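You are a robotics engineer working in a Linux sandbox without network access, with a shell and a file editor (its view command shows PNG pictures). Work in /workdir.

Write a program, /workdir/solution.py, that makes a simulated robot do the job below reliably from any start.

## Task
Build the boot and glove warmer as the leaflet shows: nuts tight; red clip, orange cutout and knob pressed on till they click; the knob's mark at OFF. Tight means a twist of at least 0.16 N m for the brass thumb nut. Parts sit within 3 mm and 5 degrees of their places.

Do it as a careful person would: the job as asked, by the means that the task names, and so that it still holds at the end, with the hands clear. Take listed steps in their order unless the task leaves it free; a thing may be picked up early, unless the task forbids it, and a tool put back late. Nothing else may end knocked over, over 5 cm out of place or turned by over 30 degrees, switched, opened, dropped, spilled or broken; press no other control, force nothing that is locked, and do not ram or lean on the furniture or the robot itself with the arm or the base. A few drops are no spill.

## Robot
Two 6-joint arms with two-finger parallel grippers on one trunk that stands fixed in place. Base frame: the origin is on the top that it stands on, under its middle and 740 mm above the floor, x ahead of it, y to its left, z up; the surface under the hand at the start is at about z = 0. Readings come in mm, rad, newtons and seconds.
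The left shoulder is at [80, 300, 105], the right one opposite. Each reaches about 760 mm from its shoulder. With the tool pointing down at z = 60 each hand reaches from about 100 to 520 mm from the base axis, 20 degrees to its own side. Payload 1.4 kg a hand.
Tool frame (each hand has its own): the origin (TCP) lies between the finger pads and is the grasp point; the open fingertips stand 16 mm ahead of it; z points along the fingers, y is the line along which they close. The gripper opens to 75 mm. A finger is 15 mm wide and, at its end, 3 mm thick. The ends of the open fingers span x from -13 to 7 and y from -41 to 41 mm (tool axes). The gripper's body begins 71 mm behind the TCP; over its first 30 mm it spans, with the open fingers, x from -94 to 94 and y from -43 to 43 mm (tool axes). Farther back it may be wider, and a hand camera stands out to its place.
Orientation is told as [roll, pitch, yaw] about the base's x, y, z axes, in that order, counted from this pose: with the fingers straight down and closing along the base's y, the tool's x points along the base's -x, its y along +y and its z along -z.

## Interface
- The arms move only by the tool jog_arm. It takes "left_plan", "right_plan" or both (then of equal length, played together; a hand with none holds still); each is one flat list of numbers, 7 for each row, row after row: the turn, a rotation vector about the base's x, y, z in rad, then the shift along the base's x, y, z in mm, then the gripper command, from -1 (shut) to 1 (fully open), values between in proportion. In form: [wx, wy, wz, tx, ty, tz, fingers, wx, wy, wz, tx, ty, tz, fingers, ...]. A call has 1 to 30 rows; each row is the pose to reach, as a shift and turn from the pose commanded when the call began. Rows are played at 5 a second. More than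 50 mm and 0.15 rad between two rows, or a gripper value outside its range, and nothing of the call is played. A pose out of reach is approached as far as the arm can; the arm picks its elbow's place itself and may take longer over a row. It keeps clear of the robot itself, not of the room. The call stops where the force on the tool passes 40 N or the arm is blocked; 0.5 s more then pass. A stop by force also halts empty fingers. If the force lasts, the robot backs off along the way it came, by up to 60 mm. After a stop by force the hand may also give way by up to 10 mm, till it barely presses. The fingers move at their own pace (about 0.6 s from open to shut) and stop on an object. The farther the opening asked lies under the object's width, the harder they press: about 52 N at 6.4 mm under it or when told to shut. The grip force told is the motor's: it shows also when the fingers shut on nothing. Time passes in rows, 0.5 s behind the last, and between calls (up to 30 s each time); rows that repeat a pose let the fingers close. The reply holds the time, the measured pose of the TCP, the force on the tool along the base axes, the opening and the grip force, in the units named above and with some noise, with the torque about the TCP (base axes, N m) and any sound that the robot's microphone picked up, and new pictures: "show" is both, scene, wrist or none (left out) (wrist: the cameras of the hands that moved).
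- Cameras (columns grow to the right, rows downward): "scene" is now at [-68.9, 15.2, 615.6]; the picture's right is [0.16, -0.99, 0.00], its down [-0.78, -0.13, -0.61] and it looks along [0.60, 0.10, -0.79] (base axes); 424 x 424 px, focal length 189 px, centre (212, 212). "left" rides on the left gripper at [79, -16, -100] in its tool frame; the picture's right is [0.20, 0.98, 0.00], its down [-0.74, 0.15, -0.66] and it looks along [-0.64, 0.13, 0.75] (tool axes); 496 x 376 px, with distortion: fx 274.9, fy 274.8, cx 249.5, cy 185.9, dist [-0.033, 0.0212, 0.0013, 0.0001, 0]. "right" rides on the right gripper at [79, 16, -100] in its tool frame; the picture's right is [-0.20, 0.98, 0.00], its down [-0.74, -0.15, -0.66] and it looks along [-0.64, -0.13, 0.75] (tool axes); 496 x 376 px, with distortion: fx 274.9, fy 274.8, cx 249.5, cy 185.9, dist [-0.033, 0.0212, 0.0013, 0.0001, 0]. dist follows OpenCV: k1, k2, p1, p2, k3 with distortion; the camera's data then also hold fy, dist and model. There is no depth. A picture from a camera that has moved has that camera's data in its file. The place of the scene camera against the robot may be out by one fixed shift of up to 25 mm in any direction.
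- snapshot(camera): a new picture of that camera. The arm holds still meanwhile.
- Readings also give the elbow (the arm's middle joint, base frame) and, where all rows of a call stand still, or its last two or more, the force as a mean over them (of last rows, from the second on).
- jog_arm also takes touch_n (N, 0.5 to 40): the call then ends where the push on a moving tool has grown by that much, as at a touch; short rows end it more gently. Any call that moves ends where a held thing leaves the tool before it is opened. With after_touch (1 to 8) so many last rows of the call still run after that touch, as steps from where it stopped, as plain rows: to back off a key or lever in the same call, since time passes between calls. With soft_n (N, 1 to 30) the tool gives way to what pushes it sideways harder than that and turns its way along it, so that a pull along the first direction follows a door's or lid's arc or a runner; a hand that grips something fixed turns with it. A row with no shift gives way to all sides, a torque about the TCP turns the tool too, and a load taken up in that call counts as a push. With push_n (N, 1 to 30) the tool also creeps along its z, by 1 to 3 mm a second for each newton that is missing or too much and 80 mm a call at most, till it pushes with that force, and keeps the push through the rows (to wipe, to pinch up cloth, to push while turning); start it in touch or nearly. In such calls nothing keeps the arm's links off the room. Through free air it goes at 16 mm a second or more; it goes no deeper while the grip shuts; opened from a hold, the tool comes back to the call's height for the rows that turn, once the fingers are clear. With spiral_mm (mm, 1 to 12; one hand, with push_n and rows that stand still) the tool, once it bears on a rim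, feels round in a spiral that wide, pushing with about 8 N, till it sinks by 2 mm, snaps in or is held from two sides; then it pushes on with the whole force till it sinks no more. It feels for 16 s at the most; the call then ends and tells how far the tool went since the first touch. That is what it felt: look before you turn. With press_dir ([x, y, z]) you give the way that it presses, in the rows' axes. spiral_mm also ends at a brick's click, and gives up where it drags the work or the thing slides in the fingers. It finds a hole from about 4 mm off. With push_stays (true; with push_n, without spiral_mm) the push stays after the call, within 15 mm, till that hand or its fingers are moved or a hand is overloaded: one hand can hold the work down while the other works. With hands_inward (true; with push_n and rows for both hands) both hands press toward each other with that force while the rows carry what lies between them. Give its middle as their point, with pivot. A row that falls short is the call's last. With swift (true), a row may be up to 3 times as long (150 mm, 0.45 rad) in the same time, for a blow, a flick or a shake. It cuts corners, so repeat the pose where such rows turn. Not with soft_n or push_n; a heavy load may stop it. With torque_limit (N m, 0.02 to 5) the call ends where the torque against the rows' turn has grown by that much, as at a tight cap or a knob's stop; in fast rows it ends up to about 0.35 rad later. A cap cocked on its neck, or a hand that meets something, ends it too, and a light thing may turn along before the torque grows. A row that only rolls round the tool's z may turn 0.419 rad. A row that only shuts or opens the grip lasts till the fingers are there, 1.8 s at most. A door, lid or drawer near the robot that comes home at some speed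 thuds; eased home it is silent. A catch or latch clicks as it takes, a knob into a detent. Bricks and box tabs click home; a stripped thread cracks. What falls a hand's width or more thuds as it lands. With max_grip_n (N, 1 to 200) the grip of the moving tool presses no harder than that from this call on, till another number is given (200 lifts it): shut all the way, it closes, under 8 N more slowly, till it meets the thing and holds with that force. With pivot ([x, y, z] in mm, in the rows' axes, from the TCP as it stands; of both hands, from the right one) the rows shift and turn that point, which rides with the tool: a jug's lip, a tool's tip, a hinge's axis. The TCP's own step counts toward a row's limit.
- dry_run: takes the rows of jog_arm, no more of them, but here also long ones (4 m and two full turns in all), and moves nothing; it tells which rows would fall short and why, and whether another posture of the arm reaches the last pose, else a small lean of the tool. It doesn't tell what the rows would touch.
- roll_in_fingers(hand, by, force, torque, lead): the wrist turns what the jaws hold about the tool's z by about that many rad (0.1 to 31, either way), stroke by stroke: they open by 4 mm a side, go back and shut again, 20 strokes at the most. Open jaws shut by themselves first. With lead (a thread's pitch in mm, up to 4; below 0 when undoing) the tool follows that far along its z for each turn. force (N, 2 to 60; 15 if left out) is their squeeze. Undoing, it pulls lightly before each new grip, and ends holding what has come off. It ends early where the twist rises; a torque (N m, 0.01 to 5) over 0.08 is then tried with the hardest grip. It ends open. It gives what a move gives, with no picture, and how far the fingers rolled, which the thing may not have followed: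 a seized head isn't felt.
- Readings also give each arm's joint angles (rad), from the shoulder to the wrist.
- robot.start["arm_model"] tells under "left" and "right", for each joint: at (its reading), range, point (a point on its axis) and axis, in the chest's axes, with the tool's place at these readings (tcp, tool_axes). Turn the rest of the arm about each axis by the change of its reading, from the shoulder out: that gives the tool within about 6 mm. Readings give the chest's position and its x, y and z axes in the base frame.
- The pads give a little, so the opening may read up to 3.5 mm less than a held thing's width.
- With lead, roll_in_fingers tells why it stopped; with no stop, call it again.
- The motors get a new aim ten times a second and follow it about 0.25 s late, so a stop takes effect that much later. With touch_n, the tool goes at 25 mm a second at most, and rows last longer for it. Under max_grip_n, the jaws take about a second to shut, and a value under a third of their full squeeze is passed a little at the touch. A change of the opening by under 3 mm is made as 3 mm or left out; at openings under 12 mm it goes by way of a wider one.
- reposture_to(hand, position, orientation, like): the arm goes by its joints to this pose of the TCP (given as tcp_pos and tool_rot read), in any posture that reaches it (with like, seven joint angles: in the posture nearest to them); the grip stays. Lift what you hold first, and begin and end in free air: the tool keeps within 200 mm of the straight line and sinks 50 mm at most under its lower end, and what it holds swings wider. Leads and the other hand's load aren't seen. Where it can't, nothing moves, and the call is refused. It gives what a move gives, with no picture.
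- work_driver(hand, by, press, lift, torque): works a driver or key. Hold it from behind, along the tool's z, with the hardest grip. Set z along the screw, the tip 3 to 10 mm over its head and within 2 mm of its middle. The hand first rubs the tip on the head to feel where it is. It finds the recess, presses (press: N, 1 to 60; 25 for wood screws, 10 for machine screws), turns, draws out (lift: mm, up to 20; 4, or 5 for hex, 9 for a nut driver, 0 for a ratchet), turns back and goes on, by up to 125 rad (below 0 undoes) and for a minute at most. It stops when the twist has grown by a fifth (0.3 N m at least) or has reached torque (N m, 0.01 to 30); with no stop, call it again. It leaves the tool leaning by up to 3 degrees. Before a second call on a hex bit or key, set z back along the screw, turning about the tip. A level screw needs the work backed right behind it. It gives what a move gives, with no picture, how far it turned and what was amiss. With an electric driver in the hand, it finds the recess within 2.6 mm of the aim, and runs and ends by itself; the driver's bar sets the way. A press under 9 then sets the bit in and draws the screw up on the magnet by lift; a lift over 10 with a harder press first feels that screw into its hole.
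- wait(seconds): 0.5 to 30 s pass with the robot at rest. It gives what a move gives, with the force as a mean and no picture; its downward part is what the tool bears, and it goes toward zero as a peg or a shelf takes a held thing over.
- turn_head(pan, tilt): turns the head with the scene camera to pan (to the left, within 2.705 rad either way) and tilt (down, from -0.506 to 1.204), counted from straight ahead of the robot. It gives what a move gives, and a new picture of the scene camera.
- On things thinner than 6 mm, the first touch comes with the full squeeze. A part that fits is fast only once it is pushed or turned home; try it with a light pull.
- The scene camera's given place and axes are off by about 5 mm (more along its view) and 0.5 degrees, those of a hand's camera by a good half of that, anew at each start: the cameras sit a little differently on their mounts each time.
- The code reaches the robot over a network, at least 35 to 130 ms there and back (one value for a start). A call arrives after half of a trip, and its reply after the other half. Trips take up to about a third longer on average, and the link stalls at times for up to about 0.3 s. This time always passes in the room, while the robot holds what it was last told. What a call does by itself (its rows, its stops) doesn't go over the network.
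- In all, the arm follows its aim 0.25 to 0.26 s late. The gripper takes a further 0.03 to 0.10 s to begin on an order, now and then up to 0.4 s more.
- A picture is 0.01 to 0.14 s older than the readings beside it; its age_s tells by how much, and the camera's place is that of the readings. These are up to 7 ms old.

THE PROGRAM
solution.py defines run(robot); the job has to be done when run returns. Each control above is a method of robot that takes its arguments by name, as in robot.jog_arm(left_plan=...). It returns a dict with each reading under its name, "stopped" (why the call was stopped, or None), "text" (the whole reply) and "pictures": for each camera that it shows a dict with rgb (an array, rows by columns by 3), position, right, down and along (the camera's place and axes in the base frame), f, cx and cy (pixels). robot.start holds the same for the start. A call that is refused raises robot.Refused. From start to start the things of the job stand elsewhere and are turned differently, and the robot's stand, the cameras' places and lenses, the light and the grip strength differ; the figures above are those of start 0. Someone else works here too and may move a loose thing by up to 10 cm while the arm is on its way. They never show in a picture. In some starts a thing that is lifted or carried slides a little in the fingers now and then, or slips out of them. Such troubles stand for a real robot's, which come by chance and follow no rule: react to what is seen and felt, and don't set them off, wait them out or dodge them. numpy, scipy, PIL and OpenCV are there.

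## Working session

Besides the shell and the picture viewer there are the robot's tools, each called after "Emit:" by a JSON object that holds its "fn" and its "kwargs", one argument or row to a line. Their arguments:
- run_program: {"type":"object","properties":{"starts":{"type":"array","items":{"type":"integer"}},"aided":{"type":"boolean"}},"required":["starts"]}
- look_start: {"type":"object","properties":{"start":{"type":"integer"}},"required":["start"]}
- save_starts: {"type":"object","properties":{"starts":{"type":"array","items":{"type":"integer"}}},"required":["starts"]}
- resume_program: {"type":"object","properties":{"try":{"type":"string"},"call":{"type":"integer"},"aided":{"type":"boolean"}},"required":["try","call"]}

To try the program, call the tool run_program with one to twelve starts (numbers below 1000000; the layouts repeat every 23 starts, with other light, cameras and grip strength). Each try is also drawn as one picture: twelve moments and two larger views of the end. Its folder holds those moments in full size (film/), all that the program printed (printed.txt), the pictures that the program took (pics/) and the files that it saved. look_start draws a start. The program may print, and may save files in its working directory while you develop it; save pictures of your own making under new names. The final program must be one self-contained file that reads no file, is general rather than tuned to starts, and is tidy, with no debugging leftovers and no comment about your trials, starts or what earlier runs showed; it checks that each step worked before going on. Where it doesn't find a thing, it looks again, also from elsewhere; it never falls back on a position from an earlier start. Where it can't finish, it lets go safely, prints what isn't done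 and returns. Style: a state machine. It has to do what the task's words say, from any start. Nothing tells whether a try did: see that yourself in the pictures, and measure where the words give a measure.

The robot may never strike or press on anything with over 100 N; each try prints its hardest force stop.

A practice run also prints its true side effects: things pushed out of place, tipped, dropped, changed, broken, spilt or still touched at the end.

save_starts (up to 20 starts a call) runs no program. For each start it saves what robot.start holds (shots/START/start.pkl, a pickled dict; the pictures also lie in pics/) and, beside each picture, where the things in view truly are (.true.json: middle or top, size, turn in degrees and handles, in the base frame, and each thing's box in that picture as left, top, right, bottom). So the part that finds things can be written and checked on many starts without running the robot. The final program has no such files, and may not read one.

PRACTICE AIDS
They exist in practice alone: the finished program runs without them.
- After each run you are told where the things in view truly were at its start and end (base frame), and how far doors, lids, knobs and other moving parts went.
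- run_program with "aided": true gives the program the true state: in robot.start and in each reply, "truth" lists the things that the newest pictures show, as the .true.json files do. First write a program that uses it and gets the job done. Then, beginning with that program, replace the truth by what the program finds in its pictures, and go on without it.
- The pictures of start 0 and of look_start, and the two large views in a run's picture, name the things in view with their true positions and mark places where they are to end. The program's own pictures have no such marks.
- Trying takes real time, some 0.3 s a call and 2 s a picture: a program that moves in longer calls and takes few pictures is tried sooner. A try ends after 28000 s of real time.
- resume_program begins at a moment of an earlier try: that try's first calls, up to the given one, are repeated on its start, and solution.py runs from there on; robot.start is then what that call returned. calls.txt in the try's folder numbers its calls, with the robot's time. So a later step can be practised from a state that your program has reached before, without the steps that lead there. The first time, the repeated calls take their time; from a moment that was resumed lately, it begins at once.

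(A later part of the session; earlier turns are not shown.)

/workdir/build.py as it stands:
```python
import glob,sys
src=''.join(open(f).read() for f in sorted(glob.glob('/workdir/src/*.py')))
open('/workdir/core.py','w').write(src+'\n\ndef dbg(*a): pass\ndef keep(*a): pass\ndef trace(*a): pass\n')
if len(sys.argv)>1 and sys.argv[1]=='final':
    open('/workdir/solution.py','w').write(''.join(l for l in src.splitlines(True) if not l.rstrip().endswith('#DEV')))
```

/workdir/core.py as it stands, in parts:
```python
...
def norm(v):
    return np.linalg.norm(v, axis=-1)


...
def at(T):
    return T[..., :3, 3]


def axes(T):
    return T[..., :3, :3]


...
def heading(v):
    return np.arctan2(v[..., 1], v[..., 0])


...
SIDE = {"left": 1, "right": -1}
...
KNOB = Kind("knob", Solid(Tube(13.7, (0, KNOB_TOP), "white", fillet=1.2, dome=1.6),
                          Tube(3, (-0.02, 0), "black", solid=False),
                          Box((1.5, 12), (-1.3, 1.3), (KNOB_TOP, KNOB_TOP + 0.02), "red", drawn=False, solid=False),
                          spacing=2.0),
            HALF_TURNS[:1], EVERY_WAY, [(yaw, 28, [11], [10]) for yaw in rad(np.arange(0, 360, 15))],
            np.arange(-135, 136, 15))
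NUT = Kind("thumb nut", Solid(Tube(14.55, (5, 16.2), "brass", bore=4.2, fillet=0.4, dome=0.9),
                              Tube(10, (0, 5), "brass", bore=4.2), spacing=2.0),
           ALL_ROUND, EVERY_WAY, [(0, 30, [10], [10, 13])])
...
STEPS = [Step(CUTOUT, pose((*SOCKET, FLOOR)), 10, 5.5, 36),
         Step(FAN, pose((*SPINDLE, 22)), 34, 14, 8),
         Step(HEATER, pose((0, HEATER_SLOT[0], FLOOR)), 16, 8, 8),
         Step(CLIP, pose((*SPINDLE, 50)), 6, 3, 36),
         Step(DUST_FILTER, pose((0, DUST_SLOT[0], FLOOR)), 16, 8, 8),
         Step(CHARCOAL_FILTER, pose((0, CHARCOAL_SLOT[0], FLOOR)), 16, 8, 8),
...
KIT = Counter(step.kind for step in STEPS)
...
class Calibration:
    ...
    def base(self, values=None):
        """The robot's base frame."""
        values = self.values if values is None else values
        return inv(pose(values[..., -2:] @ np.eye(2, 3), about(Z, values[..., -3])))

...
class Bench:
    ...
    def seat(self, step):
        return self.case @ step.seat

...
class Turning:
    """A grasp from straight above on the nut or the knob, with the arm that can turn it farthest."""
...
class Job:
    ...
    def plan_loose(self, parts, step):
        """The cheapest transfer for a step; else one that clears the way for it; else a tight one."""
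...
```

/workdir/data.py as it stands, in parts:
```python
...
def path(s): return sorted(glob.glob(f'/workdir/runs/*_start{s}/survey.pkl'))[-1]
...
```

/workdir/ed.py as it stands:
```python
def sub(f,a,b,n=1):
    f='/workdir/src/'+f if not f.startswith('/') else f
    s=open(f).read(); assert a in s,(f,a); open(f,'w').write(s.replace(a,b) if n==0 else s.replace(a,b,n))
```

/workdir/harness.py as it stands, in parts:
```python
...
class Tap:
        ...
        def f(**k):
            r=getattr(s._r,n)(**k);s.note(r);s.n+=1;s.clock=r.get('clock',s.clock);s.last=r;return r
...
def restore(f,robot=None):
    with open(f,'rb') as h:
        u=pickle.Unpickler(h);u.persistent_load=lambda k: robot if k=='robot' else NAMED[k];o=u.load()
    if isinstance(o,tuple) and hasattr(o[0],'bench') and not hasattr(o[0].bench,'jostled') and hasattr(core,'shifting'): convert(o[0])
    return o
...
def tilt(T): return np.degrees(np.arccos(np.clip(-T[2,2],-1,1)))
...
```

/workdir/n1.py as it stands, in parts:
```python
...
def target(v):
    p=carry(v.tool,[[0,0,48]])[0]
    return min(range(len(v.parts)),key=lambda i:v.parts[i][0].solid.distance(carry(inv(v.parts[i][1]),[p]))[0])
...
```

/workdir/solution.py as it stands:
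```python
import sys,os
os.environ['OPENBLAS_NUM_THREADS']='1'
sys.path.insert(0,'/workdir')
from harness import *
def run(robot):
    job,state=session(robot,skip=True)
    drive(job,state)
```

```bash
cd /workdir && cat src/j_hands.py
```

```text
# ---------------------------------------------------------------- what the hands' cameras tell

def unlike(A, B, kind):
    """How much two poses of a part differ: mm at its middle, or degrees / 1.5."""
    return max(norm(kind.middle_of(A) - kind.middle_of(B)), np.degrees(norm(gap(A, B)[:3])) / 1.5)


class Missing(Setback):
    """A part isn't where it was expected."""

    def __init__(self, part):
        super().__init__(f"the {part.kind.name} isn't where it was")
        self.part = part


class Eyes:
    """Measures loose parts, held parts and seats in single pictures of a hand's camera."""

    def __init__(self, rig):
        self.rig, self.bench = rig, rig.bench

    def locate(self, view, part):
        """Notes where a loose part is."""
        things = self.bench.standing([part]) + [(TRUNK, self.rig.cal.base())]
        T = Finder([view], things, self.bench.ground(), self.rig.rng).near(part.kind, part.T)
        if T is not None:
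            part.T = T
        elif view.shows(carry(part.T, part.kind.solid.dots[0]), things).mean() > 0.45:
            raise Missing(part)

    def inspect(self, view, arm):
        """Notes how the held part sits in the fingers. The farther it seems to have slid, the more edges must agree."""
        def fitted(start, info):
            outward = np.kron(np.eye(2), axes(view.tool))
            return fit_edges([view], solid, start, outward @ info @ outward.T, things)

        kind = arm.part.kind
        if arm.emptied:
            raise Setback(f"the {kind.name} has slipped out")
        (hold, info), solid, things = arm.belief, [(kind.solid, HERE)], self.bench.standing()
        fit = fitted(view.tool @ hold, info)
        dbg('  hold', round(fit.even, 2), fit.count, deg(gap(hold, inv(view.tool) @ fit.T)))  #DEV
        across, to_pads = unit(np.cross(Y, at(inv(view.tool_in_camera)))), lever(-at(hold))
        for most, spread, gain in ((0, 1, 0.1), (40, 4, 0.06 + 0.7 / np.sqrt(fit.count + 1))):
            turns = about(Y, rad(np.arange(-most, most + 1, 2.5)))
            slides = pose(np.outer(np.arange(-16, 16.1, 0.8), across), turns[:, None]).reshape(-1, 4, 4)
            doubt = to_pads.T @ certainty((1, spread, 1), (3, 1, 3)) @ to_pads
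            starts = best_starts(view, solid, fit.T, view.tool @ slides @ hold, things)
            slid = max((fitted(start, doubt) for start in starts), key=lambda fit: fit.even, default=fit)
            won = (slid.even - fit.even) * min(slid.count, fit.count)
            if slid.even > max(fit.even + gain, 0.45) and won > 2 + 0.7 * min(unlike(fit.T, slid.T, kind), 12):
                dbg('  slid', round(slid.even, 2), slid.count, deg(gap(hold, inv(view.tool) @ slid.T)))  #DEV
                fit, arm.belief = slid, (inv(view.tool) @ slid.T, doubt)
        arm.part.T = with_mark([view], kind, fit.T)
        arm.hold = inv(view.tool) @ arm.part.T
        arm.belief = arm.belief[0] @ inv(fit.T) @ arm.part.T, arm.belief[1]

    def case_in(self, view, near, others):
        """The pose in which a view shows the case, fitted best near a point. Follows the case if it has slid."""
        def fitted(start, turns, shifts):
            return fit_edges([view], group, start, to_near.T @ certainty(turns, shifts) @ to_near, others)

        bench, to_near = self.bench, lever(near - at(self.bench.case))
        group = [(CASE, HERE)] + [(DECK.solid, part.step.seat) for part in bench.fitted if part.kind is DECK]
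        others = [thing for thing in others if thing[0] not in (CASE, *dict(group))]
        fit = fitted(bench.case, 0.4, 1.5)
        for moves in (planar_moves(20, 2, np.arange(-8, 8.1, 1)), planar_moves(108, 4, np.arange(-12, 13, 2))):
            if (fit.support < 0.55 or bench.jostled) and fit.count > 80:
                starts = best_starts(view, group, bench.case, nudged(bench.case, moves), others, 5)
                found = max((fitted(start, (0.4, 0.4, 2), (4, 4, 1.5)) for start in starts),
                            key=lambda fit: fit.support, default=fit)
                fit = found if found.support > max(fit.support + 0.1, 0.55) and found.count > 80 else fit
        slid = norm(gap(bench.case, fit.T)[2:5] * [100, 1, 1])
        dbg('  case', round(fit.support, 2), fit.count, deg(gap(bench.case, fit.T)), 'sight', round(view.sighting.support, 2), view.sighting.count)  #DEV
        if slid > 2 and fit.support > 0.55 and fit.count > 150:
            bench.move_case(fit.T)
        return fit.T

    def seat_in(self, view, step, part):
        """The pose in which a view shows the seat of a step's part."""
        bench, riding = self.bench, [(part.kind.solid, part.T)]
        frame = self.case_in(view, at(bench.seat(step)), bench.standing([part]) + riding)
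        under = bench.carrier(step)
        if under:
            info = certainty(0.1, (0.5, 0.5, 0.1)) if step.onto is DECK else certainty((1.5, 1.5, 0.1), 0.3)
            fit = fit_edges([view], [(under.kind.solid, HERE)], frame @ inv(bench.case) @ under.T, info,
                            bench.standing([part, under]) + riding)
            dbg('  under', round(fit.support, 2), fit.count, deg(gap(frame @ under.step.seat, fit.T)))  #DEV
            under.T = bench.case @ inv(frame) @ fit.T
            frame = fit.T @ inv(under.step.seat)
        return frame @ step.seat

    def seating(self, view, part, step):
        """How a part sits on its seat: the nudge from the seat to the part, and how surely the view shows that."""
        seat, others = self.seat_in(view, step, part), self.bench.standing([part])
        solid, raised = [(part.kind.solid, HERE)], shifted(seat, np.outer(np.arange(-2, step.depth + 3, 0.5), Z))
        starts = [shifted(seat, np.clip(at(part.T) - at(seat), 0, step.depth) * Z),
                  *best_starts(view, solid, seat, raised, others, 2)]
        fits = [fit_edges([view], solid, start, certainty((1.5, 1.5, 2), (0.4, 0.4, 2)), others) for start in starts]
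        fit = max(fits, key=lambda fit: fit.even + 0.1 * (fit is fits[0]))
        T = with_mark([view], part.kind, fit.T)
        dbg('  seating', round(fit.support, 2), fit.count, deg(gap(seat, T)))  #DEV
        return gap(seat, T), fit.support * fit.count / (fit.count + 10)

    def finds_seated(self, views, part, step, least):
        """Tells whether a view shows a part in a step's seat at least this surely, and notes how it sits if so."""
        miss, sure = max((self.seating(view, part, step) for view in views), key=lambda s: s[1], default=(None, 0))
        if sure >= least:
            part.T = part.kind.likest(nudged(self.bench.seat(step), miss), part.T)
        return sure >= least


# ---------------------------------------------------------------- handling a part

def between_pads(kind, hold, grasp):
    """The pose that a part takes when the pads close on it."""
    if kind.round:
        rot = aligning(axes(hold) @ Z, unit(axes(hold) @ Z * [1, 0, 1]))
    else:
        rot = aligning(axes(hold) @ axes(grasp) @ Y, Y)
    return pose(rot @ at(hold) * [1, 0, 1], rot @ axes(hold))


class Hands:
    """Picks parts up, sets them down and fits them, checking by sight and feel."""

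    def __init__(self, rig):
        self.rig, self.bench, self.eyes = rig, rig.bench, Eyes(rig)

    def approach(self, plan):
        """Brings the hand behind its grasp and looks at the part from there."""
        rig, arm = self.rig, plan.arm
        opening = plan.source.opening(plan.width, plan.spare)
        rig.grip(arm, min(arm.asked, opening))
        rig.travel(arm, arm.joints(backed(plan.source.T @ plan.grasp, BACK)))
        rig.grip(arm, opening)
        plan.part.T, view = plan.source.T, rig.look(arm)
        if not (plan.half_done and self.eyes.finds_seated([view], plan.part, plan.target.step, 0.45)):
            self.eyes.locate(view, plan.part)

    def grasp(self, plan):
        rig, arm, part = self.rig, plan.arm, plan.part
        tool = part.T @ plan.grasp
        rig.glide(arm, backed(tool, 0.7 * BACK), tool)
        rig.trim(arm, tool)
        rig.grip(arm, 0)
        dbg('  closed', arm.opening, plan.width, deg(gap(tool, arm.tool)))  #DEV
        if abs(arm.opening + 1.5 - plan.width) > 4:
            raise Setback(f"the grasp on the {part.kind.name} failed")
        arm.part, arm.width = part, plan.width
        arm.hold = between_pads(part.kind, inv(arm.tool) @ part.T, plan.grasp)
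        to_pads = lever(-at(arm.hold))
        arm.belief = arm.hold, to_pads.T @ certainty((1, 2, 1), (1.0, 1.0, 0.8)) @ to_pads

    def lift(self, arm):
        self.rig.glide(arm, shifted(arm.tool, LIFT * Z))
        self.eyes.inspect(self.rig.look(arm), arm)

    @staticmethod
    def check_hold(plan, most):
        if unlike(inv(plan.grasp), plan.arm.hold, plan.part.kind) > most:
            raise Setback(f"the {plan.part.kind.name} has slid in the fingers")

    def bring(self, plan):
        """Carries the held part over its target."""
        arm = plan.arm
        goal = arm.joints(shifted(plan.target.T @ inv(arm.hold), plan.target.lift * Z))
        if leeway(goal) < 0:
            raise Setback(f"the {plan.part.kind.name} is held awkwardly")
        self.rig.travel(arm, goal, 32)

    def let_go(self, plan):
        rig, arm, part = self.rig, plan.arm, plan.part
        rig.jog(arm, arm.q[None])
        part.T, arm.part = arm.tool @ arm.hold, None
        rig.grip(arm, plan.target.opening(arm.width, plan.spare))
        rig.glide(arm, backed(arm.tool, plan.target.back))

    def set_down(self, plan):
        rig, arm, part = self.rig, plan.arm, plan.part
        self.eyes.inspect(rig.look(arm), arm)
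        self.check_hold(plan, 5)
        tool = shifted(plan.target.T @ inv(arm.hold), -2 * Z)
        rig.glide(arm, shifted(tool, 15 * Z), tool, pace=10)
        dbg('  down', deg(gap(arm.tool, tool)))  #DEV
        self.let_go(plan)
        part.T = BARE.laid(part.kind, axes(plan.target.T), part.middle)
        self.eyes.locate(rig.look(arm), part)

    def sighted_seat(self, plan, touching=False):
        """Looks at the held part and its seat. Gives the seat where the arm's readings have it.

        A part that touches the seat's rim tells its height, which one picture leaves in doubt.
        """
        arm, step = plan.arm, plan.target.step
        view = self.rig.look(arm, learn=not touching)
        plan.part.T = view.tool @ arm.hold
        seat = step.kind.likest(self.eyes.seat_in(view, step, plan.part), plan.target.T)
        if touching:
            (hold, info), up = arm.belief, np.r_[0, 0, 0, axes(view.tool)[2]]
            info = info + np.outer(up, up) / 0.5 ** 2
            too_high = at(view.tool @ hold)[2] - at(seat)[2] - step.depth
            arm.belief = nudged(hold, np.linalg.solve(info, -up * too_high / 0.5 ** 2)), info
        self.eyes.inspect(view, arm)
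        return arm.tool @ inv(view.tool) @ seat

    @staticmethod
    def bearing(arm, seat, height, force):
        """The joints' aim that holds the part this high over its seat and pushes it down with this force."""
        T = shifted(seat, height * Z)
        q = arm.joints(T @ inv(arm.hold))
        return q + arm.bias + arm.giving(q, -force * Z, at(T))

    @staticmethod
    def height(arm, seat):
        return at(arm.tool @ arm.hold)[2] - at(seat)[2]

    def lower(self, arm, seat, force):
        """Lets the held part slide down as far as it goes under a light push."""
        for _ in range(12):
            before = self.height(arm, seat)
            rows = [self.bearing(arm, seat, max(before - drop, 0), force) for drop in (2, 4, 6, 8, 8, 8)]
            self.rig.shove(arm, rows + shaking(np.r_[np.full(5, 0.024), 0]))
            dbg('  lower', deg(gap(seat, arm.tool @ arm.hold)), arm.force)  #DEV
            if not 1.5 < self.height(arm, seat) < before - 1:
                break

    def seek(self, arm, seat, step):
        """Shakes the held part down onto its seat's rim. Tells whether it has gone in."""
        light = 8 if step.snug else 3
        heights, forces = [3, 2, 1, 0, -0.5] + 8 * [-1], 6 * [0] + [0.5, 1, 1.5, 2, 3, light, light]
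        rows = [self.bearing(arm, seat, step.depth + height, force) for height, force in zip(heights, forces)]
        self.rig.shove(arm, rows + shaking(np.r_[np.full(12, 0.024), 0]))
        dbg('  seek', deg(gap(seat, arm.tool @ arm.hold)), arm.force)  #DEV
        if self.height(arm, seat) < step.depth - 2:
            self.lower(arm, seat, light - 1)
        return self.rig.clicked or self.height(arm, seat) < step.caught

    def enter(self, plan):
        """Finds the way into the seat, in a spiral if need be. Gives the seat where the arm's readings have it."""
        def hover():
            return shifted(seat, aside + (step.depth + 4) * Z) @ inv(arm.hold)

        rig, arm, step = self.rig, plan.arm, plan.target.step
        seat, rig.heard = self.sighted_seat(plan), ""
        self.check_hold(plan, 8)
        rig.glide(arm, shifted(seat, (step.depth + 5) * Z) @ inv(arm.hold))
        for attempt in range(14):
            aside = 0.45 * np.sqrt(max(0, attempt - 2)) * about(Z, 2.4 * attempt) @ X
            rig.settle(arm, hover())
            if attempt % 4 == 0:
                seat = self.sighted_seat(plan)
                if unlike(hover() @ arm.hold, arm.tool @ arm.hold, step.kind) > 2.5:
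                    rig.settle(arm, hover())
            dbg('  hover', deg(gap(seat, arm.tool @ arm.hold)), aside)  #DEV
            if self.seek(arm, shifted(seat, aside), step):
                return seat
            if attempt < 2:
                seat = self.sighted_seat(plan, touching=True)
                dbg('  touching', deg(gap(seat, arm.tool @ arm.hold)))  #DEV
        raise Setback(f"the {step.kind.name} didn't find its seat")

    def press(self, arm, seat, step):
        """Pushes the held part home, harder and harder, and eases off again."""
        rig, force = self.rig, 8 if step.snug else 4
        for _ in range(24):
            before = self.height(arm, seat)
            if rig.clicked or arm.emptied or (force > 20 and before < 1 - 0.1 * force and not step.clicks):
                break
            rows = np.linspace(arm.aim, self.bearing(arm, seat, max(0, before - 1), force), 3)[1:]
            rig.shove(arm, np.vstack([rows, rows[-1] + shaking(np.r_[np.full(3, 0.02), 0])]))
            dbg('  push', force, deg(gap(seat, arm.tool @ arm.hold)), arm.force, sounds(rig.heard))  #DEV
            force += 4 * (self.height(arm, seat) > before - 1.5)
            if force > 1.3 * step.push:
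                break
        rows = np.linspace(arm.aim, self.bearing(arm, seat, max(0, self.height(arm, seat)), 0), 5)[1:]
        rig.shove(arm, rows + shaking(np.array([0, 0.02, 0.015, 0])))
        dbg('  eased', deg(gap(seat, arm.tool @ arm.hold)), arm.force)  #DEV

    def fit(self, plan, seat, wary):
        """Presses the held part into its seat, lets go and checks how it sits. Gives the nudge from its seat to it.

        A click is proof enough; else both feel and sight must speak against the part, or, if wary, sight alone.
        """
        arm, part, step = plan.arm, plan.part, plan.target.step
        under = self.bench.carrier(step)
        if under:
            seat = self.bench.seat(under.step) @ inv(under.T) @ seat if under.step.snug else seat
        self.press(arm, seat, step)
        if step.clicks and not self.rig.clicked:
            raise Setback(f"the {part.kind.name} didn't click")
        felt = self.height(arm, seat)
        self.let_go(plan)
        miss, sure = self.eyes.seating(self.rig.look(arm), part, step)
        unseen, high = sure < 0.37, miss[5] > step.home
        doubted = felt > step.home - 0.5 and (unseen or high) or wary and (unseen or miss[5] > step.home + 2)
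        if doubted and not step.clicks:
            part.T = part.kind.likest(shifted(self.bench.seat(step), max(0, felt if unseen else miss[5]) * Z), part.T)
            raise Setback(f"the {part.kind.name} doesn't sit right")
        part.T, part.step = shifted(self.bench.seat(step), miss[5] * Z * (part.kind is NUT)), step
        return miss

    def withdraw(self, arm):
        """Gets a hand clear of what it is near. Gives the part that it has lost, if any."""
        rig, lost = self.rig, arm.part if arm.emptied else None
        if arm.adrift:
            rig.resync(arm)
        if lost:
            lost.T, arm.part = arm.tool @ arm.hold, None
        if not arm.part and not arm.asked:
            rig.grip(arm, min(WIDEST, arm.opening + 10))
        things = self.bench.obstacles(arm, [lost]) + [(BERTH, rig.cal.base())]
        ways = [-BACK * axes(arm.tool) @ Z, 45 * Z, 40 * Z + 30 * unit((at(arm.tool) - arm.root) * [1, 1, 0])]
        for way in ways[bool(arm.part):] if arm.room(arm.q[None], things, 12) < 12 else ():
            with suppress(Stop):
                rig.glide(arm, shifted(arm.tool, way))
                break
        return lost


# ---------------------------------------------------------------- turning a fitted part

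class Turning:
    """A grasp from straight above on the nut or the knob, with the arm that can turn it farthest."""
    OPENING, SQUEEZE, LEAD = 44.0, 15.0, 1.25

    def __init__(self, rig, part):
        self.rig, self.part, self.eyes = rig, part, Eyes(rig)
        angles, things, choices = rad(np.arange(-360, 361, 3.0)), rig.bench.obstacles(without=[part]), []
        for arm in rig.arms:
            q = arm.joints(np.array([self.tool(angles), backed(self.tool(angles), 28)]))
            free = leeway(q).min(0) > 0.08
            free[free] = arm.room(q[0, free], things, 5, self.OPENING) > 1.5
            for first, last in np.flatnonzero(np.diff(np.r_[0, free, 0])).reshape(-1, 2):
                worth = angles[last - 1] - angles[first] - norm(arm.root - part.middle) / 200
                choices.append((worth, arm, angles[first], angles[last - 1]))
        if not choices:
            raise Setback(f"no hand can turn the {part.kind.name}")
        _, self.arm, self.low, self.high = max(choices, key=lambda choice: choice[0])
        self.middle = (self.low + self.high) / 2

    def tool(self, angle):
        return pose(at(self.part.T) + 21 * Z, about(Z, angle) @ DOWN)

    def sight(self):
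        """Looks at the part. Gives the nudge from its seat to where it is."""
        arm, part = self.arm, self.part
        view = self.rig.look(arm, learn=False)
        miss, sure = self.eyes.seating(view, part, part.step)
        if sure < 0.31:
            raise Missing(part)
        part.T = shifted(self.rig.bench.seat(part.step), miss[5] * Z)
        return miss

    def reach(self, angle):
        """Brings the open fingers round the part."""
        self.rig.grip(self.arm, self.OPENING)
        self.rig.travel(self.arm, self.arm.joints(backed(self.tool(angle), 28)))
        self.sight()
        self.rig.glide(self.arm, self.tool(angle))

    def stroke(self, angle, lead=0.0):
        """Grips the part and turns it by an angle, unless it stops before. Tells whether it went all the way."""
        rig, arm = self.rig, self.arm
        rig.grip(arm, 0, self.SQUEEZE)
        if abs(arm.opening + 1.5 - self.part.kind.size[0]) > 4:
            raise Setback(f"the grasp on the {self.part.kind.name} failed")
        axis, turns = pose(at(self.part.T)), np.linspace(0, angle, int(abs(angle) / 0.12) + 2)[1:]
        path = axis @ pose(np.outer(turns * lead / (2 * np.pi), Z), about(Z, turns)) @ inv(axis) @ arm.tool_at(arm.q)
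        try:
            for q in np.array_split(arm.joints(path), len(path) // 20 + 1):
                rig.follow(arm, q, arm.giving(np.vstack([q, q[-1]]), -3 * Z, at(axis)), torque_limit=0.2)
        except Stop:
            rig.resync(arm)
            return False
        return True

    def bears(self, twist):
        """Twists the gripped nut with the wrist's own springiness. Tells whether it comes to stand under that."""
        rig, arm = self.rig, self.arm
        rig.jog(arm, arm.aim[None], max_grip_n=200)
        for _ in range(5):
            before = arm.q
            aim = before + arm.giving(before, -3 * Z, at(self.part.T)) - np.eye(6)[5] * 1000 * twist / STIFFNESS[5]
            if leeway(aim) < 0:
                break
            rig.jog(arm, [aim] * 3)
            dbg('  twist', (arm.q - before) * 1000, arm.moment, sounds(rig.heard[-1500:]))  #DEV
            if before[5] - arm.q[5] < 0.004:
                return True
        return False

    def swing_back(self):
        self.rig.grip(self.arm, self.OPENING)
        angle = self.middle + wrap(heading(axes(self.arm.tool) @ DOWN @ X) - self.middle)
        angles = np.linspace(angle, self.high, int(abs(self.high - angle) / 0.27) + 2)[1:]
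        self.rig.follow(self.arm, self.arm.joints(self.tool(angles)), swift=True)

    def leave(self):
        self.rig.jog(self.arm, self.arm.q[None])
        self.rig.grip(self.arm, self.OPENING)
        self.rig.glide(self.arm, backed(self.arm.tool, 30))

    def tighten(self):
        """Runs the nut down its stud, stroke by stroke, and twists it tight."""
        self.reach(self.high)
        for _ in range(int(60 / (self.high - self.low + 0.1)) + 1):
            ran = self.stroke(self.low + 0.05 - self.high, self.LEAD)
            if at(self.part.T)[2] < DECK_TOP + (0.3 if ran else 2.5) and self.bears(0.45):
                self.leave()
                self.sight()
                return
            self.swing_back()
            self.sight()
        raise Setback("the nut doesn't come tight")

    def zero(self):
        """Turns the knob till its mark is at OFF. Tells whether it has got there."""
        for _ in range(5):
            self.reach(self.middle)
            off = self.sight()[2]
            self.stroke(np.clip(-off - 0.02 * np.sign(off), self.low - self.middle, self.high - self.middle))
            self.leave()
            if abs(self.sight()[2]) < rad(2.5):
                return True
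        return False
```

```bash
cd /workdir && cat src/k_job.py
```

```text
# ---------------------------------------------------------------- looking over the table

CELLS = np.array(list(itertools.product(range(-280, 301, 40), range(-560, 561, 40), [15.0])))
CASE_MARKS = np.array(list(itertools.product((-110, -40, 70), (-110, -40, 40, 110), [40.0])))


class Scout:
    """Takes views of the table with the hands' cameras and finds the loose parts in them."""

    def __init__(self, rig):
        self.rig, self.bench, self.eyes, self.views = rig, rig.bench, Eyes(rig), []

    @property
    def blockers(self):
        return [(BULK, self.bench.case), (LEAFLET, self.bench.leaflet)]

    def peer(self, arm, points, wants, blockers=()):
        """Takes a view that shows much of what is wanted and is unlike the last ones. Tells if there was one."""
        rig, wanted = self.rig, wants > 0
        q = viewpoints(arm, rig.rng, 1500)
        worth = sight_quality(arm, q, points[wanted], blockers) @ wants[wanted]
        worth *= 1 - np.minimum(norm((q - arm.aim) * JOINT_REACH) / 3000, 0.5)
        for view in self.views[-8:]:
            if view.hand == arm.hand:
                worth *= np.clip(norm(q - view.q) / 1.2, 0.3, 1)
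        best = np.argsort(-worth)[:300]
        best = best[arm.room(q[best], self.bench.obstacles() + self.bench.unseen, 30, WIDEST) > 22]
        if not len(best) or worth[best[0]] < 0.5:
            return False
        rig.make_room(arm)
        rig.travel(arm, q[best[0]])
        rig.grip(arm, WIDEST)
        self.views.append(rig.look(arm))
        return True

    def cover(self, arm, cells, wants, count):
        """Takes views of the wanted cells on an arm's side, and lowers the wants by what they show."""
        distance = np.array([norm(cells[:, :2] - other.root[:2]) for other in (arm, *self.rig.arms)])
        own, enough = distance[0] < distance.min(0) + 120, min(3, 0.04 * wants.sum())
        for _ in range(count):
            if (wants * own).sum() < enough or not self.peer(arm, cells, wants * own, self.blockers):
                break
            shown = sight_quality(arm, arm.q[None], cells, self.blockers)[0]
            gain = (wants * own * shown).sum()
            wants *= 0.3 ** shown
            if gain < enough:
                break

    def survey(self):
        """Learns how the arms and cameras truly stand, and finds the leaflet and the parts."""
        rig, bench = self.rig, self.bench
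        wants = np.where(clearance(CELLS[:, None], np.zeros(1), self.blockers + [(TRUNK, rig.cal.base())]) > 1, 1.0, 0)
        wants *= np.where(np.abs(CELLS[:, 0] - 60) < 240, 1, 0.5)
        for arm in rig.arms:
            for _ in range(4):
                if self.peer(arm, CASE_MARKS, np.ones(len(CASE_MARKS))):
                    wants *= 0.5 ** sight_quality(arm, arm.q[None], CELLS, self.blockers)[0]
            self.cover(arm, CELLS, wants, 12)
            rig.park(arm)
        for view in self.views:
            if view.sighting.support < 0.5 or view.sighting.count < 400:
                view.camera = rig.cal.camera(view.hand, view.q, view.drift)
        bench.leaflet = find_leaflet(self.views)
        self.identify(WITHIN_REACH, BARE)

    def review(self):
        """Looks at the case with an empty hand, and notes if it has slid."""
        bench, marks = self.bench, carry(self.bench.case, CASE_MARKS)
        arm = min(bench.arms, key=lambda arm: (arm.part is not None, norm(at(arm.tool) - at(bench.case))))
        try:
            if self.peer(arm, marks, np.ones(len(marks))):
                self.eyes.case_in(self.views.pop(), at(bench.case), bench.standing())
        finally:
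            bench.jostled = False

    def search(self, step, centre, radius, count, afresh):
        """Looks for the missing parts round a point and in a step's seat; if afresh, for all the loose parts there."""
        rig, bench = self.rig, self.bench
        area = np.clip([centre[:2] - radius, centre[:2] + radius], *WITHIN_REACH)
        height = np.clip(max(kind.size.max() for kind in bench.missing) + 8, 50, 160)
        bench.unseen = [(Solid(Box(*area.T, (0, height))), HERE)]
        cells = CELLS[norm((CELLS - centre)[:, :2]) < radius]
        cells[BULK.distance(carry(inv(bench.case), cells)) < 0, 2] = DECK_TOP + 10
        wants = np.where(clearance(cells[:, None], np.zeros(1), self.blockers + [(TRUNK, rig.cal.base())]) > 1, 1.0, 0)
        for arm in sorted(rig.arms, key=lambda arm: norm(at(arm.tool) - centre)):
            self.cover(arm, cells, wants, count)
        doubted = [part for part in bench.loose if afresh and norm((part.middle - centre)[:2]) < radius - 50]
        bench.parts = [part for part in bench.parts if part not in doubted]
        if step.kind in bench.missing:
            seated = Part(step.kind, bench.seat(step))
            if self.eyes.finds_seated(self.views, seated, step, 0.55):
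                bench.parts.append(seated)
        self.identify(area, bench.ground())

    def identify(self, area, ground):
        bench = self.bench
        finder = Finder(self.views, bench.standing() + [(TRUNK, self.rig.cal.base())], ground, self.rig.rng)
        found = [Part(kind, T) for kind, T in finder.parts(bench.missing, area)]
        dbg('found', len(self.views), 'views', [(p.kind.name, p.middle.round()) for p in found if len(found) < 9])  #DEV
        bench.parts, bench.unseen, self.views = bench.parts + found, [], []


# ---------------------------------------------------------------- the job, as a state machine

class Job:
    """Each state is a method that does one thing and gives the next state."""
    MOST_SETBACKS = 12
    SEARCHES = ((130, 3, False), (260, 5, True), (1500, 12, True), (1500, 12, True))

    def __init__(self, robot):
        self.rig = Rig(robot)
        self.bench = self.hands = self.scout = self.plan = None
        self.to_do, self.flaws, self.setbacks, self.searches, self.last_seen = list(STEPS), [], 0, 0, np.zeros(3)

    def work(self):
        state = self.begin
        while state:
            state = self.advance(state)
        undone = self.flaws + [f"fitting the {step.kind.name}" for step in self.to_do]
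        print("Not done: " + ", ".join(undone) if undone else "The warmer is built.")

    def advance(self, state):
        try:
            return state()
        except (Setback, self.rig.robot.Refused, ArithmeticError, ValueError) as setback:
            print(f"Setback: {setback}")
            self.setbacks += 1
            if state in (self.reseat, self.turn) or state == self.deliver and self.plan.target.step:
                self.bench.jostled = True
            if isinstance(setback, Missing):
                self.forget(setback.part)
            if self.setbacks > self.MOST_SETBACKS + 3:
                return None
            return self.recover

    def forget(self, part):
        self.last_seen, self.searches = part.middle, 0
        self.bench.parts.remove(part)

    def step_done(self):
        print(f"Fitted the {self.to_do.pop(0).kind.name}.")
        self.setbacks = 0
        return self.choose

    def begin(self):
        """Finds the board with the head's camera and lifts the hands."""
        robot = self.rig.robot
        heads = ((0, 0.9), (0.4, 0.9), (-0.4, 0.9), (0, 1.15), (0, 0.65))
        replies = itertools.chain([robot.start], (robot.turn_head(pan=pan, tilt=tilt) for pan, tilt in heads))
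        boards = (find_board(View(r["pictures"]["scene"], camera_of(r["pictures"]["scene"]))) for r in replies)
        board = next((board for board in boards if board is not None), None)
        if board is None:
            print("The board with the case is nowhere to be seen.")
            return None
        self.rig.anchor(board)
        self.bench, self.hands, self.scout = self.rig.bench, Hands(self.rig), Scout(self.rig)
        for arm in self.rig.arms:
            self.rig.rise(arm)
        return self.survey

    def survey(self):
        for arm in self.rig.arms:
            self.rig.park(arm)
        self.scout.survey()
        self.searches = 2
        return self.choose

    def search(self):
        """Looks for what is missing, each time in a wider circle."""
        self.searches += 1
        self.scout.search(self.to_do[0], self.last_seen, *self.SEARCHES[self.searches - 1])
        return self.choose

    def review(self):
        self.scout.review()
        return self.choose

    def choose(self):
        """Decides what to do next."""
        bench = self.bench
        if not self.to_do or self.setbacks > self.MOST_SETBACKS:
            return self.finish
        step, held = self.to_do[0], next((arm.part for arm in bench.arms if arm.part), None)
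        parts = [part for part in bench.loose if part.kind is step.kind]
        begun = any(part.step is step for part in bench.fitted)
        if not held and not begun and bench.missing and self.searches < len(self.SEARCHES) - bool(parts):
            return self.search
        if bench.jostled:
            return self.review
        if begun:
            return self.turn
        self.plan = self.plan_held(held, step) if held else self.plan_loose(parts, step)
        dbg(self.plan)  #DEV
        if self.plan:
            return self.deliver if held else self.fetch
        if held or not parts:
            return self.finish
        raise Missing(parts[0])

    def plan_held(self, part, step):
        """The part in the hand goes on to its seat, unless that has failed again or it was only in the way."""
        wanted = part.kind is step.kind
        for least in (0.8, -2) if wanted and self.setbacks % 3 != 2 else ():
            plan = Planner(self.bench, part, 0, least).to_seat(step)
            if plan:
                return plan
        return self.plan_rest(part, 0 if wanted else 120)

    def plan_rest(self, part, away):
        return Planner(self.bench, part).aside(away) or Planner(self.bench, part, 0, -15).aside(0)

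    def plan_loose(self, parts, step):
        """The cheapest transfer for a step; else one that clears the way for it; else a tight one."""
        def cheapest(*options):
            plans = [Planner(bench, part, self.setbacks, *options).to_seat(step) for part in parts]
            return min(filter(None, plans), key=lambda plan: plan.cost, default=None)

        def clearing():
            places = np.array([at(bench.seat(step)), *[part.middle for part in parts]])
            near = sorted(bench.loose, key=lambda other: other.kind.solid.distance(carry(inv(other.T), places)).min())
            for other in [other for other in near if other not in parts][:3]:
                plan = Planner(bench, other, self.setbacks).aside(120)
                if plan and cheapest(0.8, 13, [other]):
                    return plan
            return None

        bench = self.bench
        return cheapest(0.8, 13) or cheapest(-0.5, 8) or clearing() or cheapest(-4, 8)

    def fetch(self):
        """Picks the planned part up, if it is where the plan has it."""
        plan = self.plan
        self.rig.make_room(plan.arm)
        self.hands.approach(plan)
        if unlike(plan.source.T, plan.part.T, plan.part.kind) > 5 + 2 * self.setbacks:
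            raise Setback(f"the {plan.part.kind.name} has moved")
        self.hands.grasp(plan)
        if plan.half_done and (plan.target.step.snug or self.setbacks % 2):
            return self.reseat
        self.hands.lift(plan.arm)
        return self.deliver if unlike(inv(plan.grasp), plan.arm.hold, plan.part.kind) < 4 else self.choose

    def deliver(self):
        """Takes the held part to its seat, or sets it down to be taken anew."""
        plan = self.plan
        self.hands.bring(plan)
        if not plan.target.step:
            self.hands.set_down(plan)
            return self.choose
        return self.after_fit(self.hands.fit(plan, self.hands.enter(plan), wary=True))

    def reseat(self):
        """Presses a part home that has been found in its seat, but not at rest there."""
        plan, self.rig.heard = self.plan, ""
        plan.target.T = plan.part.kind.likest(plan.target.T, plan.part.T)
        return self.after_fit(self.hands.fit(plan, self.hands.sighted_seat(plan), wary=False))

    def after_fit(self, miss):
        kind = self.plan.part.kind
        return self.turn if kind is NUT or kind is KNOB and abs(miss[2]) > rad(2.5) else self.step_done()

    def turn(self):
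        """Tightens the nut, or sets the knob's mark to OFF."""
        part = next(part for part in self.bench.fitted if part.step is self.to_do[0])
        turning = Turning(self.rig, part)
        self.rig.make_room(turning.arm)
        if part.kind is NUT:
            turning.tighten()
        elif not turning.zero():
            self.flaws.append("setting the knob's mark to OFF")
        return self.step_done()

    def recover(self):
        """Gets the hands clear after a setback. Where setbacks heap up, what is known of the part is doubted."""
        for arm in self.rig.arms:
            lost = self.hands.withdraw(arm)
            if lost:
                self.forget(lost)
        if not self.bench.parts:
            return self.survey
        if self.setbacks % 3 == 0 and self.plan and self.plan.part in self.bench.loose:
            self.forget(self.plan.part)
            self.searches = 1
        return self.choose

    def finish(self):
        """Sets down what a hand still holds and parks the arms."""
        for arm in self.rig.arms:
            plan = arm.part and self.plan_rest(arm.part, 0)
            if plan:
                self.hands.bring(plan)
                self.hands.set_down(plan)
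            self.rig.grip(arm, max(arm.asked, 40))
            self.rig.park(arm)
        return None


def run(robot):
    Job(robot).work()
```

```bash
cd /workdir && python3 build.py && cat > p1.py <<'EOF'
import os;os.environ['OPENBLAS_NUM_THREADS']='1'
import sys,time;sys.path.insert(0,'/workdir')
from harness import *
import harness as H
K={k.name:k for k in KIT}
def job_of(s):
    job=restore(f'/workdir/ck/{s}.pkl')[0]
    job.bench.unseen=[]
    return job
def bench_of(s): return job_of(s).bench
def go(s,verbose):
    job=job_of(s);b=job.bench;t0=time.time();n=0;out=[]
    for step in STEPS:
        line=[]
        for _ in range(5):
            t=time.time()
            parts=[p for p in b.loose if p.kind is step.kind] if not line else [part]
            plan=job.plan_loose(parts,step) if parts else None
            if not plan: line.append('NONE');part=parts[0] if parts else None;break
            n+=1
            line.append(f'{plan.arm.hand[0]} c{plan.cost:.1f} w{plan.width:.0f} t{tilt(plan.source.T@plan.grasp):.0f}>{tilt(plan.target.T@plan.grasp):.0f} sp{plan.spare}'+(f' @{at(plan.target.T)[:2].round()}{"" if abs(plan.target.T[2,2])>.9 else "L"}' if not plan.target.step else '')+(f' {time.time()-t:.1f}s' if verbose else '')+('' if plan.part.kind is step.kind else ' CLEAR '+plan.part.kind.name))
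            plan.part.T=plan.target.T
            if plan.part.kind is step.kind: part=plan.part
            else: part=parts[0]
            if plan.target.step: break
        if part: part.T=b.seat(step);part.step=step
        if verbose: print(step.kind.name,' | '.join(line),flush=True)
        elif 'NONE' in line or len(line)>2 or float(line[0].split()[1][1:])>11 or 'sp8' in ''.join(line): out.append(step.kind.name+': '+' | '.join(line))
    print(s,n,'transfers',f'{time.time()-t0:.0f}s',*['\n    '+o for o in out],flush=True)
if __name__=='__main__':
    for s in sys.argv[1:]: go(int(s),len(sys.argv)<=2)
EOF
ls ck; (timeout 570 python3 p1.py 34 37 26 4 10 12 21 40 > /tmp/pa.txt 2>&1 &) ; timeout 570 python3 p1.py 25 24 28 38 41 43 45 0 > /tmp/pb.txt 2>&1; cat /tmp/pa.txt /tmp/pb.txt
```

```text
0.pkl
1.pkl
10.pkl
11.pkl
12.pkl
13.pkl
14.pkl
16.pkl
17.pkl
18.pkl
19.pkl
2.pkl
21.pkl
24.pkl
25.pkl
26.pkl
27.pkl
28.pkl
3.pkl
34.pkl
37.pkl
38.pkl
4.pkl
40.pkl
41.pkl
43.pkl
45.pkl
5.pkl
6.pkl
7.pkl
8.pkl
9.pkl
34 23 transfers 77s 
    orange cutout: r c15.2 w16 t3>0 sp13 @[-198. -212.]L | r c9.4 w16 t37>53 sp13 @[-190. -210.] | l c4.1 w16 t15>15 sp13 
    charcoal filter: r c11.9 w56 t0>0 sp13 @[ -55. -518.]L | r c8.0 w56 t37>53 sp13 @[-205. -150.] | l c3.2 w56 t0>0 sp13
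37 22 transfers 57s 
    orange cutout: r c15.2 w16 t0>0 sp13 @[-145. -210.]L | r c9.5 w16 t37>53 sp13 @[-130. -195.] | l c4.1 w16 t15>15 sp13 
    knob: r c11.1 w28 t30>30 sp13 @[-190. -165.] | l c4.3 w28 t0>0 sp13
26 22 transfers 69s 
    orange cutout: r c16.1 w16 t4>0 sp13 @[  12. -272.]L | r c10.1 w16 t37>53 sp13 @[-205. -105.] | l c4.1 w16 t15>15 sp13 
    dust filter: r c12.4 w56 t0>0 sp13 @[ -58. -475.]L | r c8.3 w56 t38>53 sp13 @[-205. -180.] | l c3.4 w12 t8>8 sp13
Traceback (most recent call last):
  File "/workdir/p1.py", line 31, in <module>
    for s in sys.argv[1:]: go(int(s),len(sys.argv)<=2)
                           ~~^^^^^^^^^^^^^^^^^^^^^^^^^
  File "/workdir/p1.py", line 18, in go
    plan=job.plan_loose(parts,step) if parts else None
         ~~~~~~~~~~~~~~^^^^^^^^^^^^
  File "/workdir/core.py", line 2660, in plan_loose
    return cheapest(0.8, 13) or cheapest(-0.5, 8) or clearing() or cheapest(-4, 8)
           ~~~~~~~~^^^^^^^^^
  File "/workdir/core.py", line 2647, in cheapest
    plans = [Planner(bench, part, self.setbacks, *options).to_seat(step) for part in parts]
             ~~~~~~~^^^^^^^^^^^^^^^^^^^^^^^^^^^^^^^^^^^^^^
  File "/workdir/core.py", line 1667, in __init__
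    self.add(Spot(part.T), held)
    ~~~~~~~~^^^^^^^^^^^^^^^^^^^^
  File "/workdir/core.py", line 1671, in add
    self.costs.append(np.array([self.reach(arm, spot) for arm in self.bench.arms]) if costs is None else costs)
                                ~~~~~~~~~~^^^^^^^^^^^
  File "/workdir/core.py", line 1686, in reach
    for barred in arm.barred:
                  ^^^^^^^^^^
AttributeError: 'Arm' object has no attribute 'barred'
25 20 transfers 44s 
    orange cutout: r c16.1 w16 t8>8 sp13 @[  20. -330.]L | r c9.8 w16 t37>53 sp13 @[-205.  -60.] | l c4.2 w16 t15>15 sp13
24 20 transfers 49s 
    orange cutout: r c15.3 w16 t4>0 sp13 @[ -10. -480.]L | r c9.6 w16 t37>53 sp13 @[-190. -165.] | l c4.0 w16 t15>15 sp13
28 19 transfers 14s
38 23 transfers 52s 
    orange cutout: r c15.3 w16 t16>0 sp13 @[ -40. -480.]L | r c9.5 w16 t37>53 sp13 @[-190. -165.] | l c4.0 w16 t15>15 sp13
41 22 transfers 49s 
    orange cutout: r c14.9 w16 t4>0 sp13 @[ -55. -480.]L | r c9.3 w16 t37>53 sp13 @[-130. -195.] | l c4.2 w16 t15>15 sp13 
    knob: r c11.7 w28 t15>15 sp13 @[-190. -165.] | l c4.4 w28 t0>0 sp13
43 21 transfers 51s 
    orange cutout: r c15.5 w16 t8>8 sp13 @[ -70. -360.]L | r c9.1 w16 t45>45 sp13 @[-190. -210.] | l c4.1 w16 t15>15 sp13
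45 20 transfers 46s 
    orange cutout: r c14.9 w16 t3>0 sp13 @[ -47. -482.]L | r c9.5 w16 t37>53 sp13 @[-190. -165.] | l c4.0 w16 t15>15 sp13
Traceback (most recent call last):
  File "/workdir/p1.py", line 31, in <module>
    for s in sys.argv[1:]: go(int(s),len(sys.argv)<=2)
                           ~~^^^^^^^^^^^^^^^^^^^^^^^^^
  File "/workdir/p1.py", line 18, in go
    plan=job.plan_loose(parts,step) if parts else None
         ~~~~~~~~~~~~~~^^^^^^^^^^^^
  File "/workdir/core.py", line 2660, in plan_loose
    return cheapest(0.8, 13) or cheapest(-0.5, 8) or clearing() or cheapest(-4, 8)
           ~~~~~~~~^^^^^^^^^
  File "/workdir/core.py", line 2647, in cheapest
    plans = [Planner(bench, part, self.setbacks, *options).to_seat(step) for part in parts]
             ~~~~~~~^^^^^^^^^^^^^^^^^^^^^^^^^^^^^^^^^^^^^^
  File "/workdir/core.py", line 1667, in __init__
    self.add(Spot(part.T), held)
    ~~~~~~~~^^^^^^^^^^^^^^^^^^^^
  File "/workdir/core.py", line 1671, in add
    self.costs.append(np.array([self.reach(arm, spot) for arm in self.bench.arms]) if costs is None else costs)
                                ~~~~~~~~~~^^^^^^^^^^^
  File "/workdir/core.py", line 1686, in reach
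    for barred in arm.barred:
                  ^^^^^^^^^^
AttributeError: 'Arm' object has no attribute 'barred'
```

```bash
cd /workdir && python3 - <<'EOF'
from ed import sub
sub('harness.py',"    if isinstance(o,tuple) and hasattr(o[0],'bench') and not hasattr(o[0].bench,'jostled')","    if isinstance(o,tuple) and hasattr(o[0],'bench'):\n        for a in o[0].rig.arms: a.__dict__.setdefault('barred',[])\n    if isinstance(o,tuple) and hasattr(o[0],'bench') and not hasattr(o[0].bench,'jostled')")
EOF
cat > tr.py <<'EOF'
from p1 import *
import glob
for s in sorted(int(f.split('/')[-1][:-4]) for f in glob.glob('/workdir/ck/*.pkl')):
    job=job_of(s);b=job.bench;out=[]
    for a in job.rig.arms: a.q=np.array([0.6 * SIDE[a.hand], -0.6, 1.6, 1.4, 0, 0])
    for step in STEPS[:10]:
        c=[p for p in b.loose if p.kind is step.kind]
        if not c: continue
        part=c[0];part.T=b.seat(step);part.step=step
        if step.kind in (NUT,KNOB):
            try:
                t=Turning(job.rig,part);out.append(f'{step.kind.name} {t.arm.hand} {t.high-t.low:.2f} r{norm((t.arm.root-part.middle)[:2]):.0f} {getattr(t,"lean",0)}')
            except Setback as e: out.append(str(e))
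    print(s,s%23,at(b.cal.base()).round(),round(np.degrees(heading(axes(b.cal.base())@X))),' | '.join(out))
EOF
(timeout 570 python3 p1.py 4 10 12 21 40 > /tmp/pa.txt 2>&1 &) ; python3 tr.py; sleep 200; cat /tmp/pa.txt
```

```text
0 0 [-343.   -6.   -0.] 0 knob left 1.05 r341 0 | thumb nut left 4.08 r338 0 | thumb nut right 1.88 r346 0
1 1 [-343. -207.   -0.] 0 knob left 0.58 r196 0 | thumb nut left 4.14 r283 0 | thumb nut left 4.08 r347 0
2 2 [-343.  -54.   -0.] 0 knob left 0.99 r300 0 | thumb nut left 4.14 r314 0 | thumb nut right 1.20 r376 0
3 3 [-342. -106.   -0.] 0 knob left 0.89 r260 0 | thumb nut left 4.14 r294 0 | thumb nut right 0.79 r411 0
4 4 [-344.  196.   -0.] 0 knob right 0.63 r202 0 | thumb nut right 1.57 r354 0 | thumb nut right 4.14 r283 0
5 5 [-342. -204.   -0.] 0 knob left 0.58 r197 0 | thumb nut left 4.19 r282 0 | thumb nut left 1.36 r348 0
6 6 [-342. -207.   -0.] 0 knob left 0.58 r196 0 | thumb nut left 4.14 r283 0 | thumb nut left 4.08 r347 0
7 7 [-343. -204.   -0.] 0 knob left 0.58 r197 0 | thumb nut left 4.14 r282 0 | thumb nut left 1.68 r348 0
8 8 [-342. -206.   -0.] 0 knob left 0.58 r196 0 | thumb nut left 4.14 r282 0 | thumb nut left 4.08 r347 0
9 9 [-293.  -54.   -0.] 0 knob left 1.15 r275 0 | thumb nut left 4.19 r271 0 | thumb nut right 4.08 r339 0
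10 10 [-344. -206.   -0.] 0 knob left 0.63 r198 0 | thumb nut left 4.19 r284 0 | thumb nut left 4.08 r349 0
11 11 [-342. -206.   -0.] 0 knob left 0.63 r196 0 | thumb nut left 4.14 r283 0 | thumb nut left 4.08 r347 0
12 12 [-343. -204.   -0.] 0 knob left 0.63 r197 0 | thumb nut left 4.14 r283 0 | thumb nut left 4.08 r348 0
13 13 [-342. -207.   -0.] 0 knob left 0.63 r196 0 | thumb nut left 4.14 r282 0 | thumb nut left 4.08 r346 0
14 14 [-293. -156.   -0.] 0 knob left 0.99 r190 0 | thumb nut left 4.19 r236 0 | thumb nut left 4.08 r344 0
16 16 [-343. -206.   -0.] 0 knob left 0.58 r197 0 | thumb nut left 4.19 r283 0 | thumb nut left 4.08 r348 0
17 17 [-343. -203.   -0.] 0 knob left 0.52 r198 0 | thumb nut left 4.14 r282 0 | thumb nut left 0.94 r349 0
18 18 [-293. -103.   -0.] 0 knob left 0.99 r232 0 | thumb nut left 4.19 r249 0 | thumb nut right 1.47 r376 0
19 19 [-343. -106.   -0.] 0 knob left 0.89 r260 0 | thumb nut left 4.14 r296 0 | thumb nut right 1.05 r411 0
21 21 [-343.  195.   -0.] 0 knob right 0.63 r202 0 | thumb nut right 4.08 r354 0 | thumb nut right 4.14 r283 0
24 1 [-344. -207.   -0.] 0 knob left 0.52 r196 0 | thumb nut left 4.14 r283 0 | thumb nut left 4.08 r347 0
25 2 [-342.  -54.   -0.] 0 knob left 0.99 r300 0 | thumb nut left 4.14 r313 0 | thumb nut right 1.20 r375 0
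26 3 [-342. -106.   -0.] 0 knob left 0.89 r259 0 | thumb nut left 4.14 r294 0 | thumb nut right 0.79 r411 0
27 4 [-343.  196.   -0.] 0 knob right 0.63 r202 0 | thumb nut right 1.62 r354 0 | thumb nut right 4.14 r283 0
28 5 [-341. -204.   -0.] 0 knob left 0.58 r197 0 | thumb nut left 4.19 r282 0 | thumb nut left 1.36 r348 0
34 11 [-342. -207.   -0.] 0 knob left 0.63 r196 0 | thumb nut left 4.14 r282 0 | thumb nut left 4.08 r347 0
37 14 [-293. -156.   -0.] 0 knob left 0.99 r189 0 | thumb nut left 4.19 r235 0 | thumb nut left 4.08 r343 0
38 15 [-342. -205.   -0.] 0 knob left 0.68 r196 0 | thumb nut left 4.19 r282 0 | thumb nut left 4.08 r347 0
40 17 [-342. -204.   -0.] 0 knob left 0.52 r196 0 | thumb nut left 4.14 r281 0 | thumb nut left 0.84 r347 0
41 18 [-294. -104.   -0.] 0 knob left 0.99 r232 0 | thumb nut left 4.19 r250 0 | thumb nut right 1.57 r378 0
43 20 [-343. -206.   -0.] 0 knob left 0.63 r196 0 | thumb nut left 4.19 r283 0 | thumb nut left 4.14 r347 0
45 22 [-343. -202.   -0.] 0 knob left 0.52 r198 0 | thumb nut left 4.14 r283 0 | thumb nut left 0.94 r349 0
Traceback (most recent call last):
  File "/workdir/p1.py", line 31, in <module>
    for s in sys.argv[1:]: go(int(s),len(sys.argv)<=2)
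                           ~~^^^^^^^^^^^^^^^^^^^^^^^^^
  File "/workdir/p1.py", line 18, in go
    plan=job.plan_loose(parts,step) if parts else None
         ~~~~~~~~~~~~~~^^^^^^^^^^^^
  File "/workdir/core.py", line 2660, in plan_loose
    return cheapest(0.8, 13) or cheapest(-0.5, 8) or clearing() or cheapest(-4, 8)
           ~~~~~~~~^^^^^^^^^
  File "/workdir/core.py", line 2647, in cheapest
    plans = [Planner(bench, part, self.setbacks, *options).to_seat(step) for part in parts]
             ~~~~~~~^^^^^^^^^^^^^^^^^^^^^^^^^^^^^^^^^^^^^^
  File "/workdir/core.py", line 1667, in __init__
    self.add(Spot(part.T), held)
    ~~~~~~~~^^^^^^^^^^^^^^^^^^^^
  File "/workdir/core.py", line 1671, in add
    self.costs.append(np.array([self.reach(arm, spot) for arm in self.bench.arms]) if costs is None else costs)
                                ~~~~~~~~~~^^^^^^^^^^^
  File "/workdir/core.py", line 1686, in reach
    for barred in arm.barred:
                  ^^^^^^^^^^
AttributeError: 'Arm' object has no attribute 'barred'Traceback (most recent call last):
  File "<stdin>", line 2, in <module>
  File "/workdir/ed.py", line 3, in sub
    s=open(f).read(); assert a in s,(f,a); open(f,'w').write(s.replace(a,b) if n==0 else s.replace(a,b,n))
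      ~~~~^^^
FileNotFoundError: [Errno 2] No such file or directory: '/workdir/src/harness.py'
```

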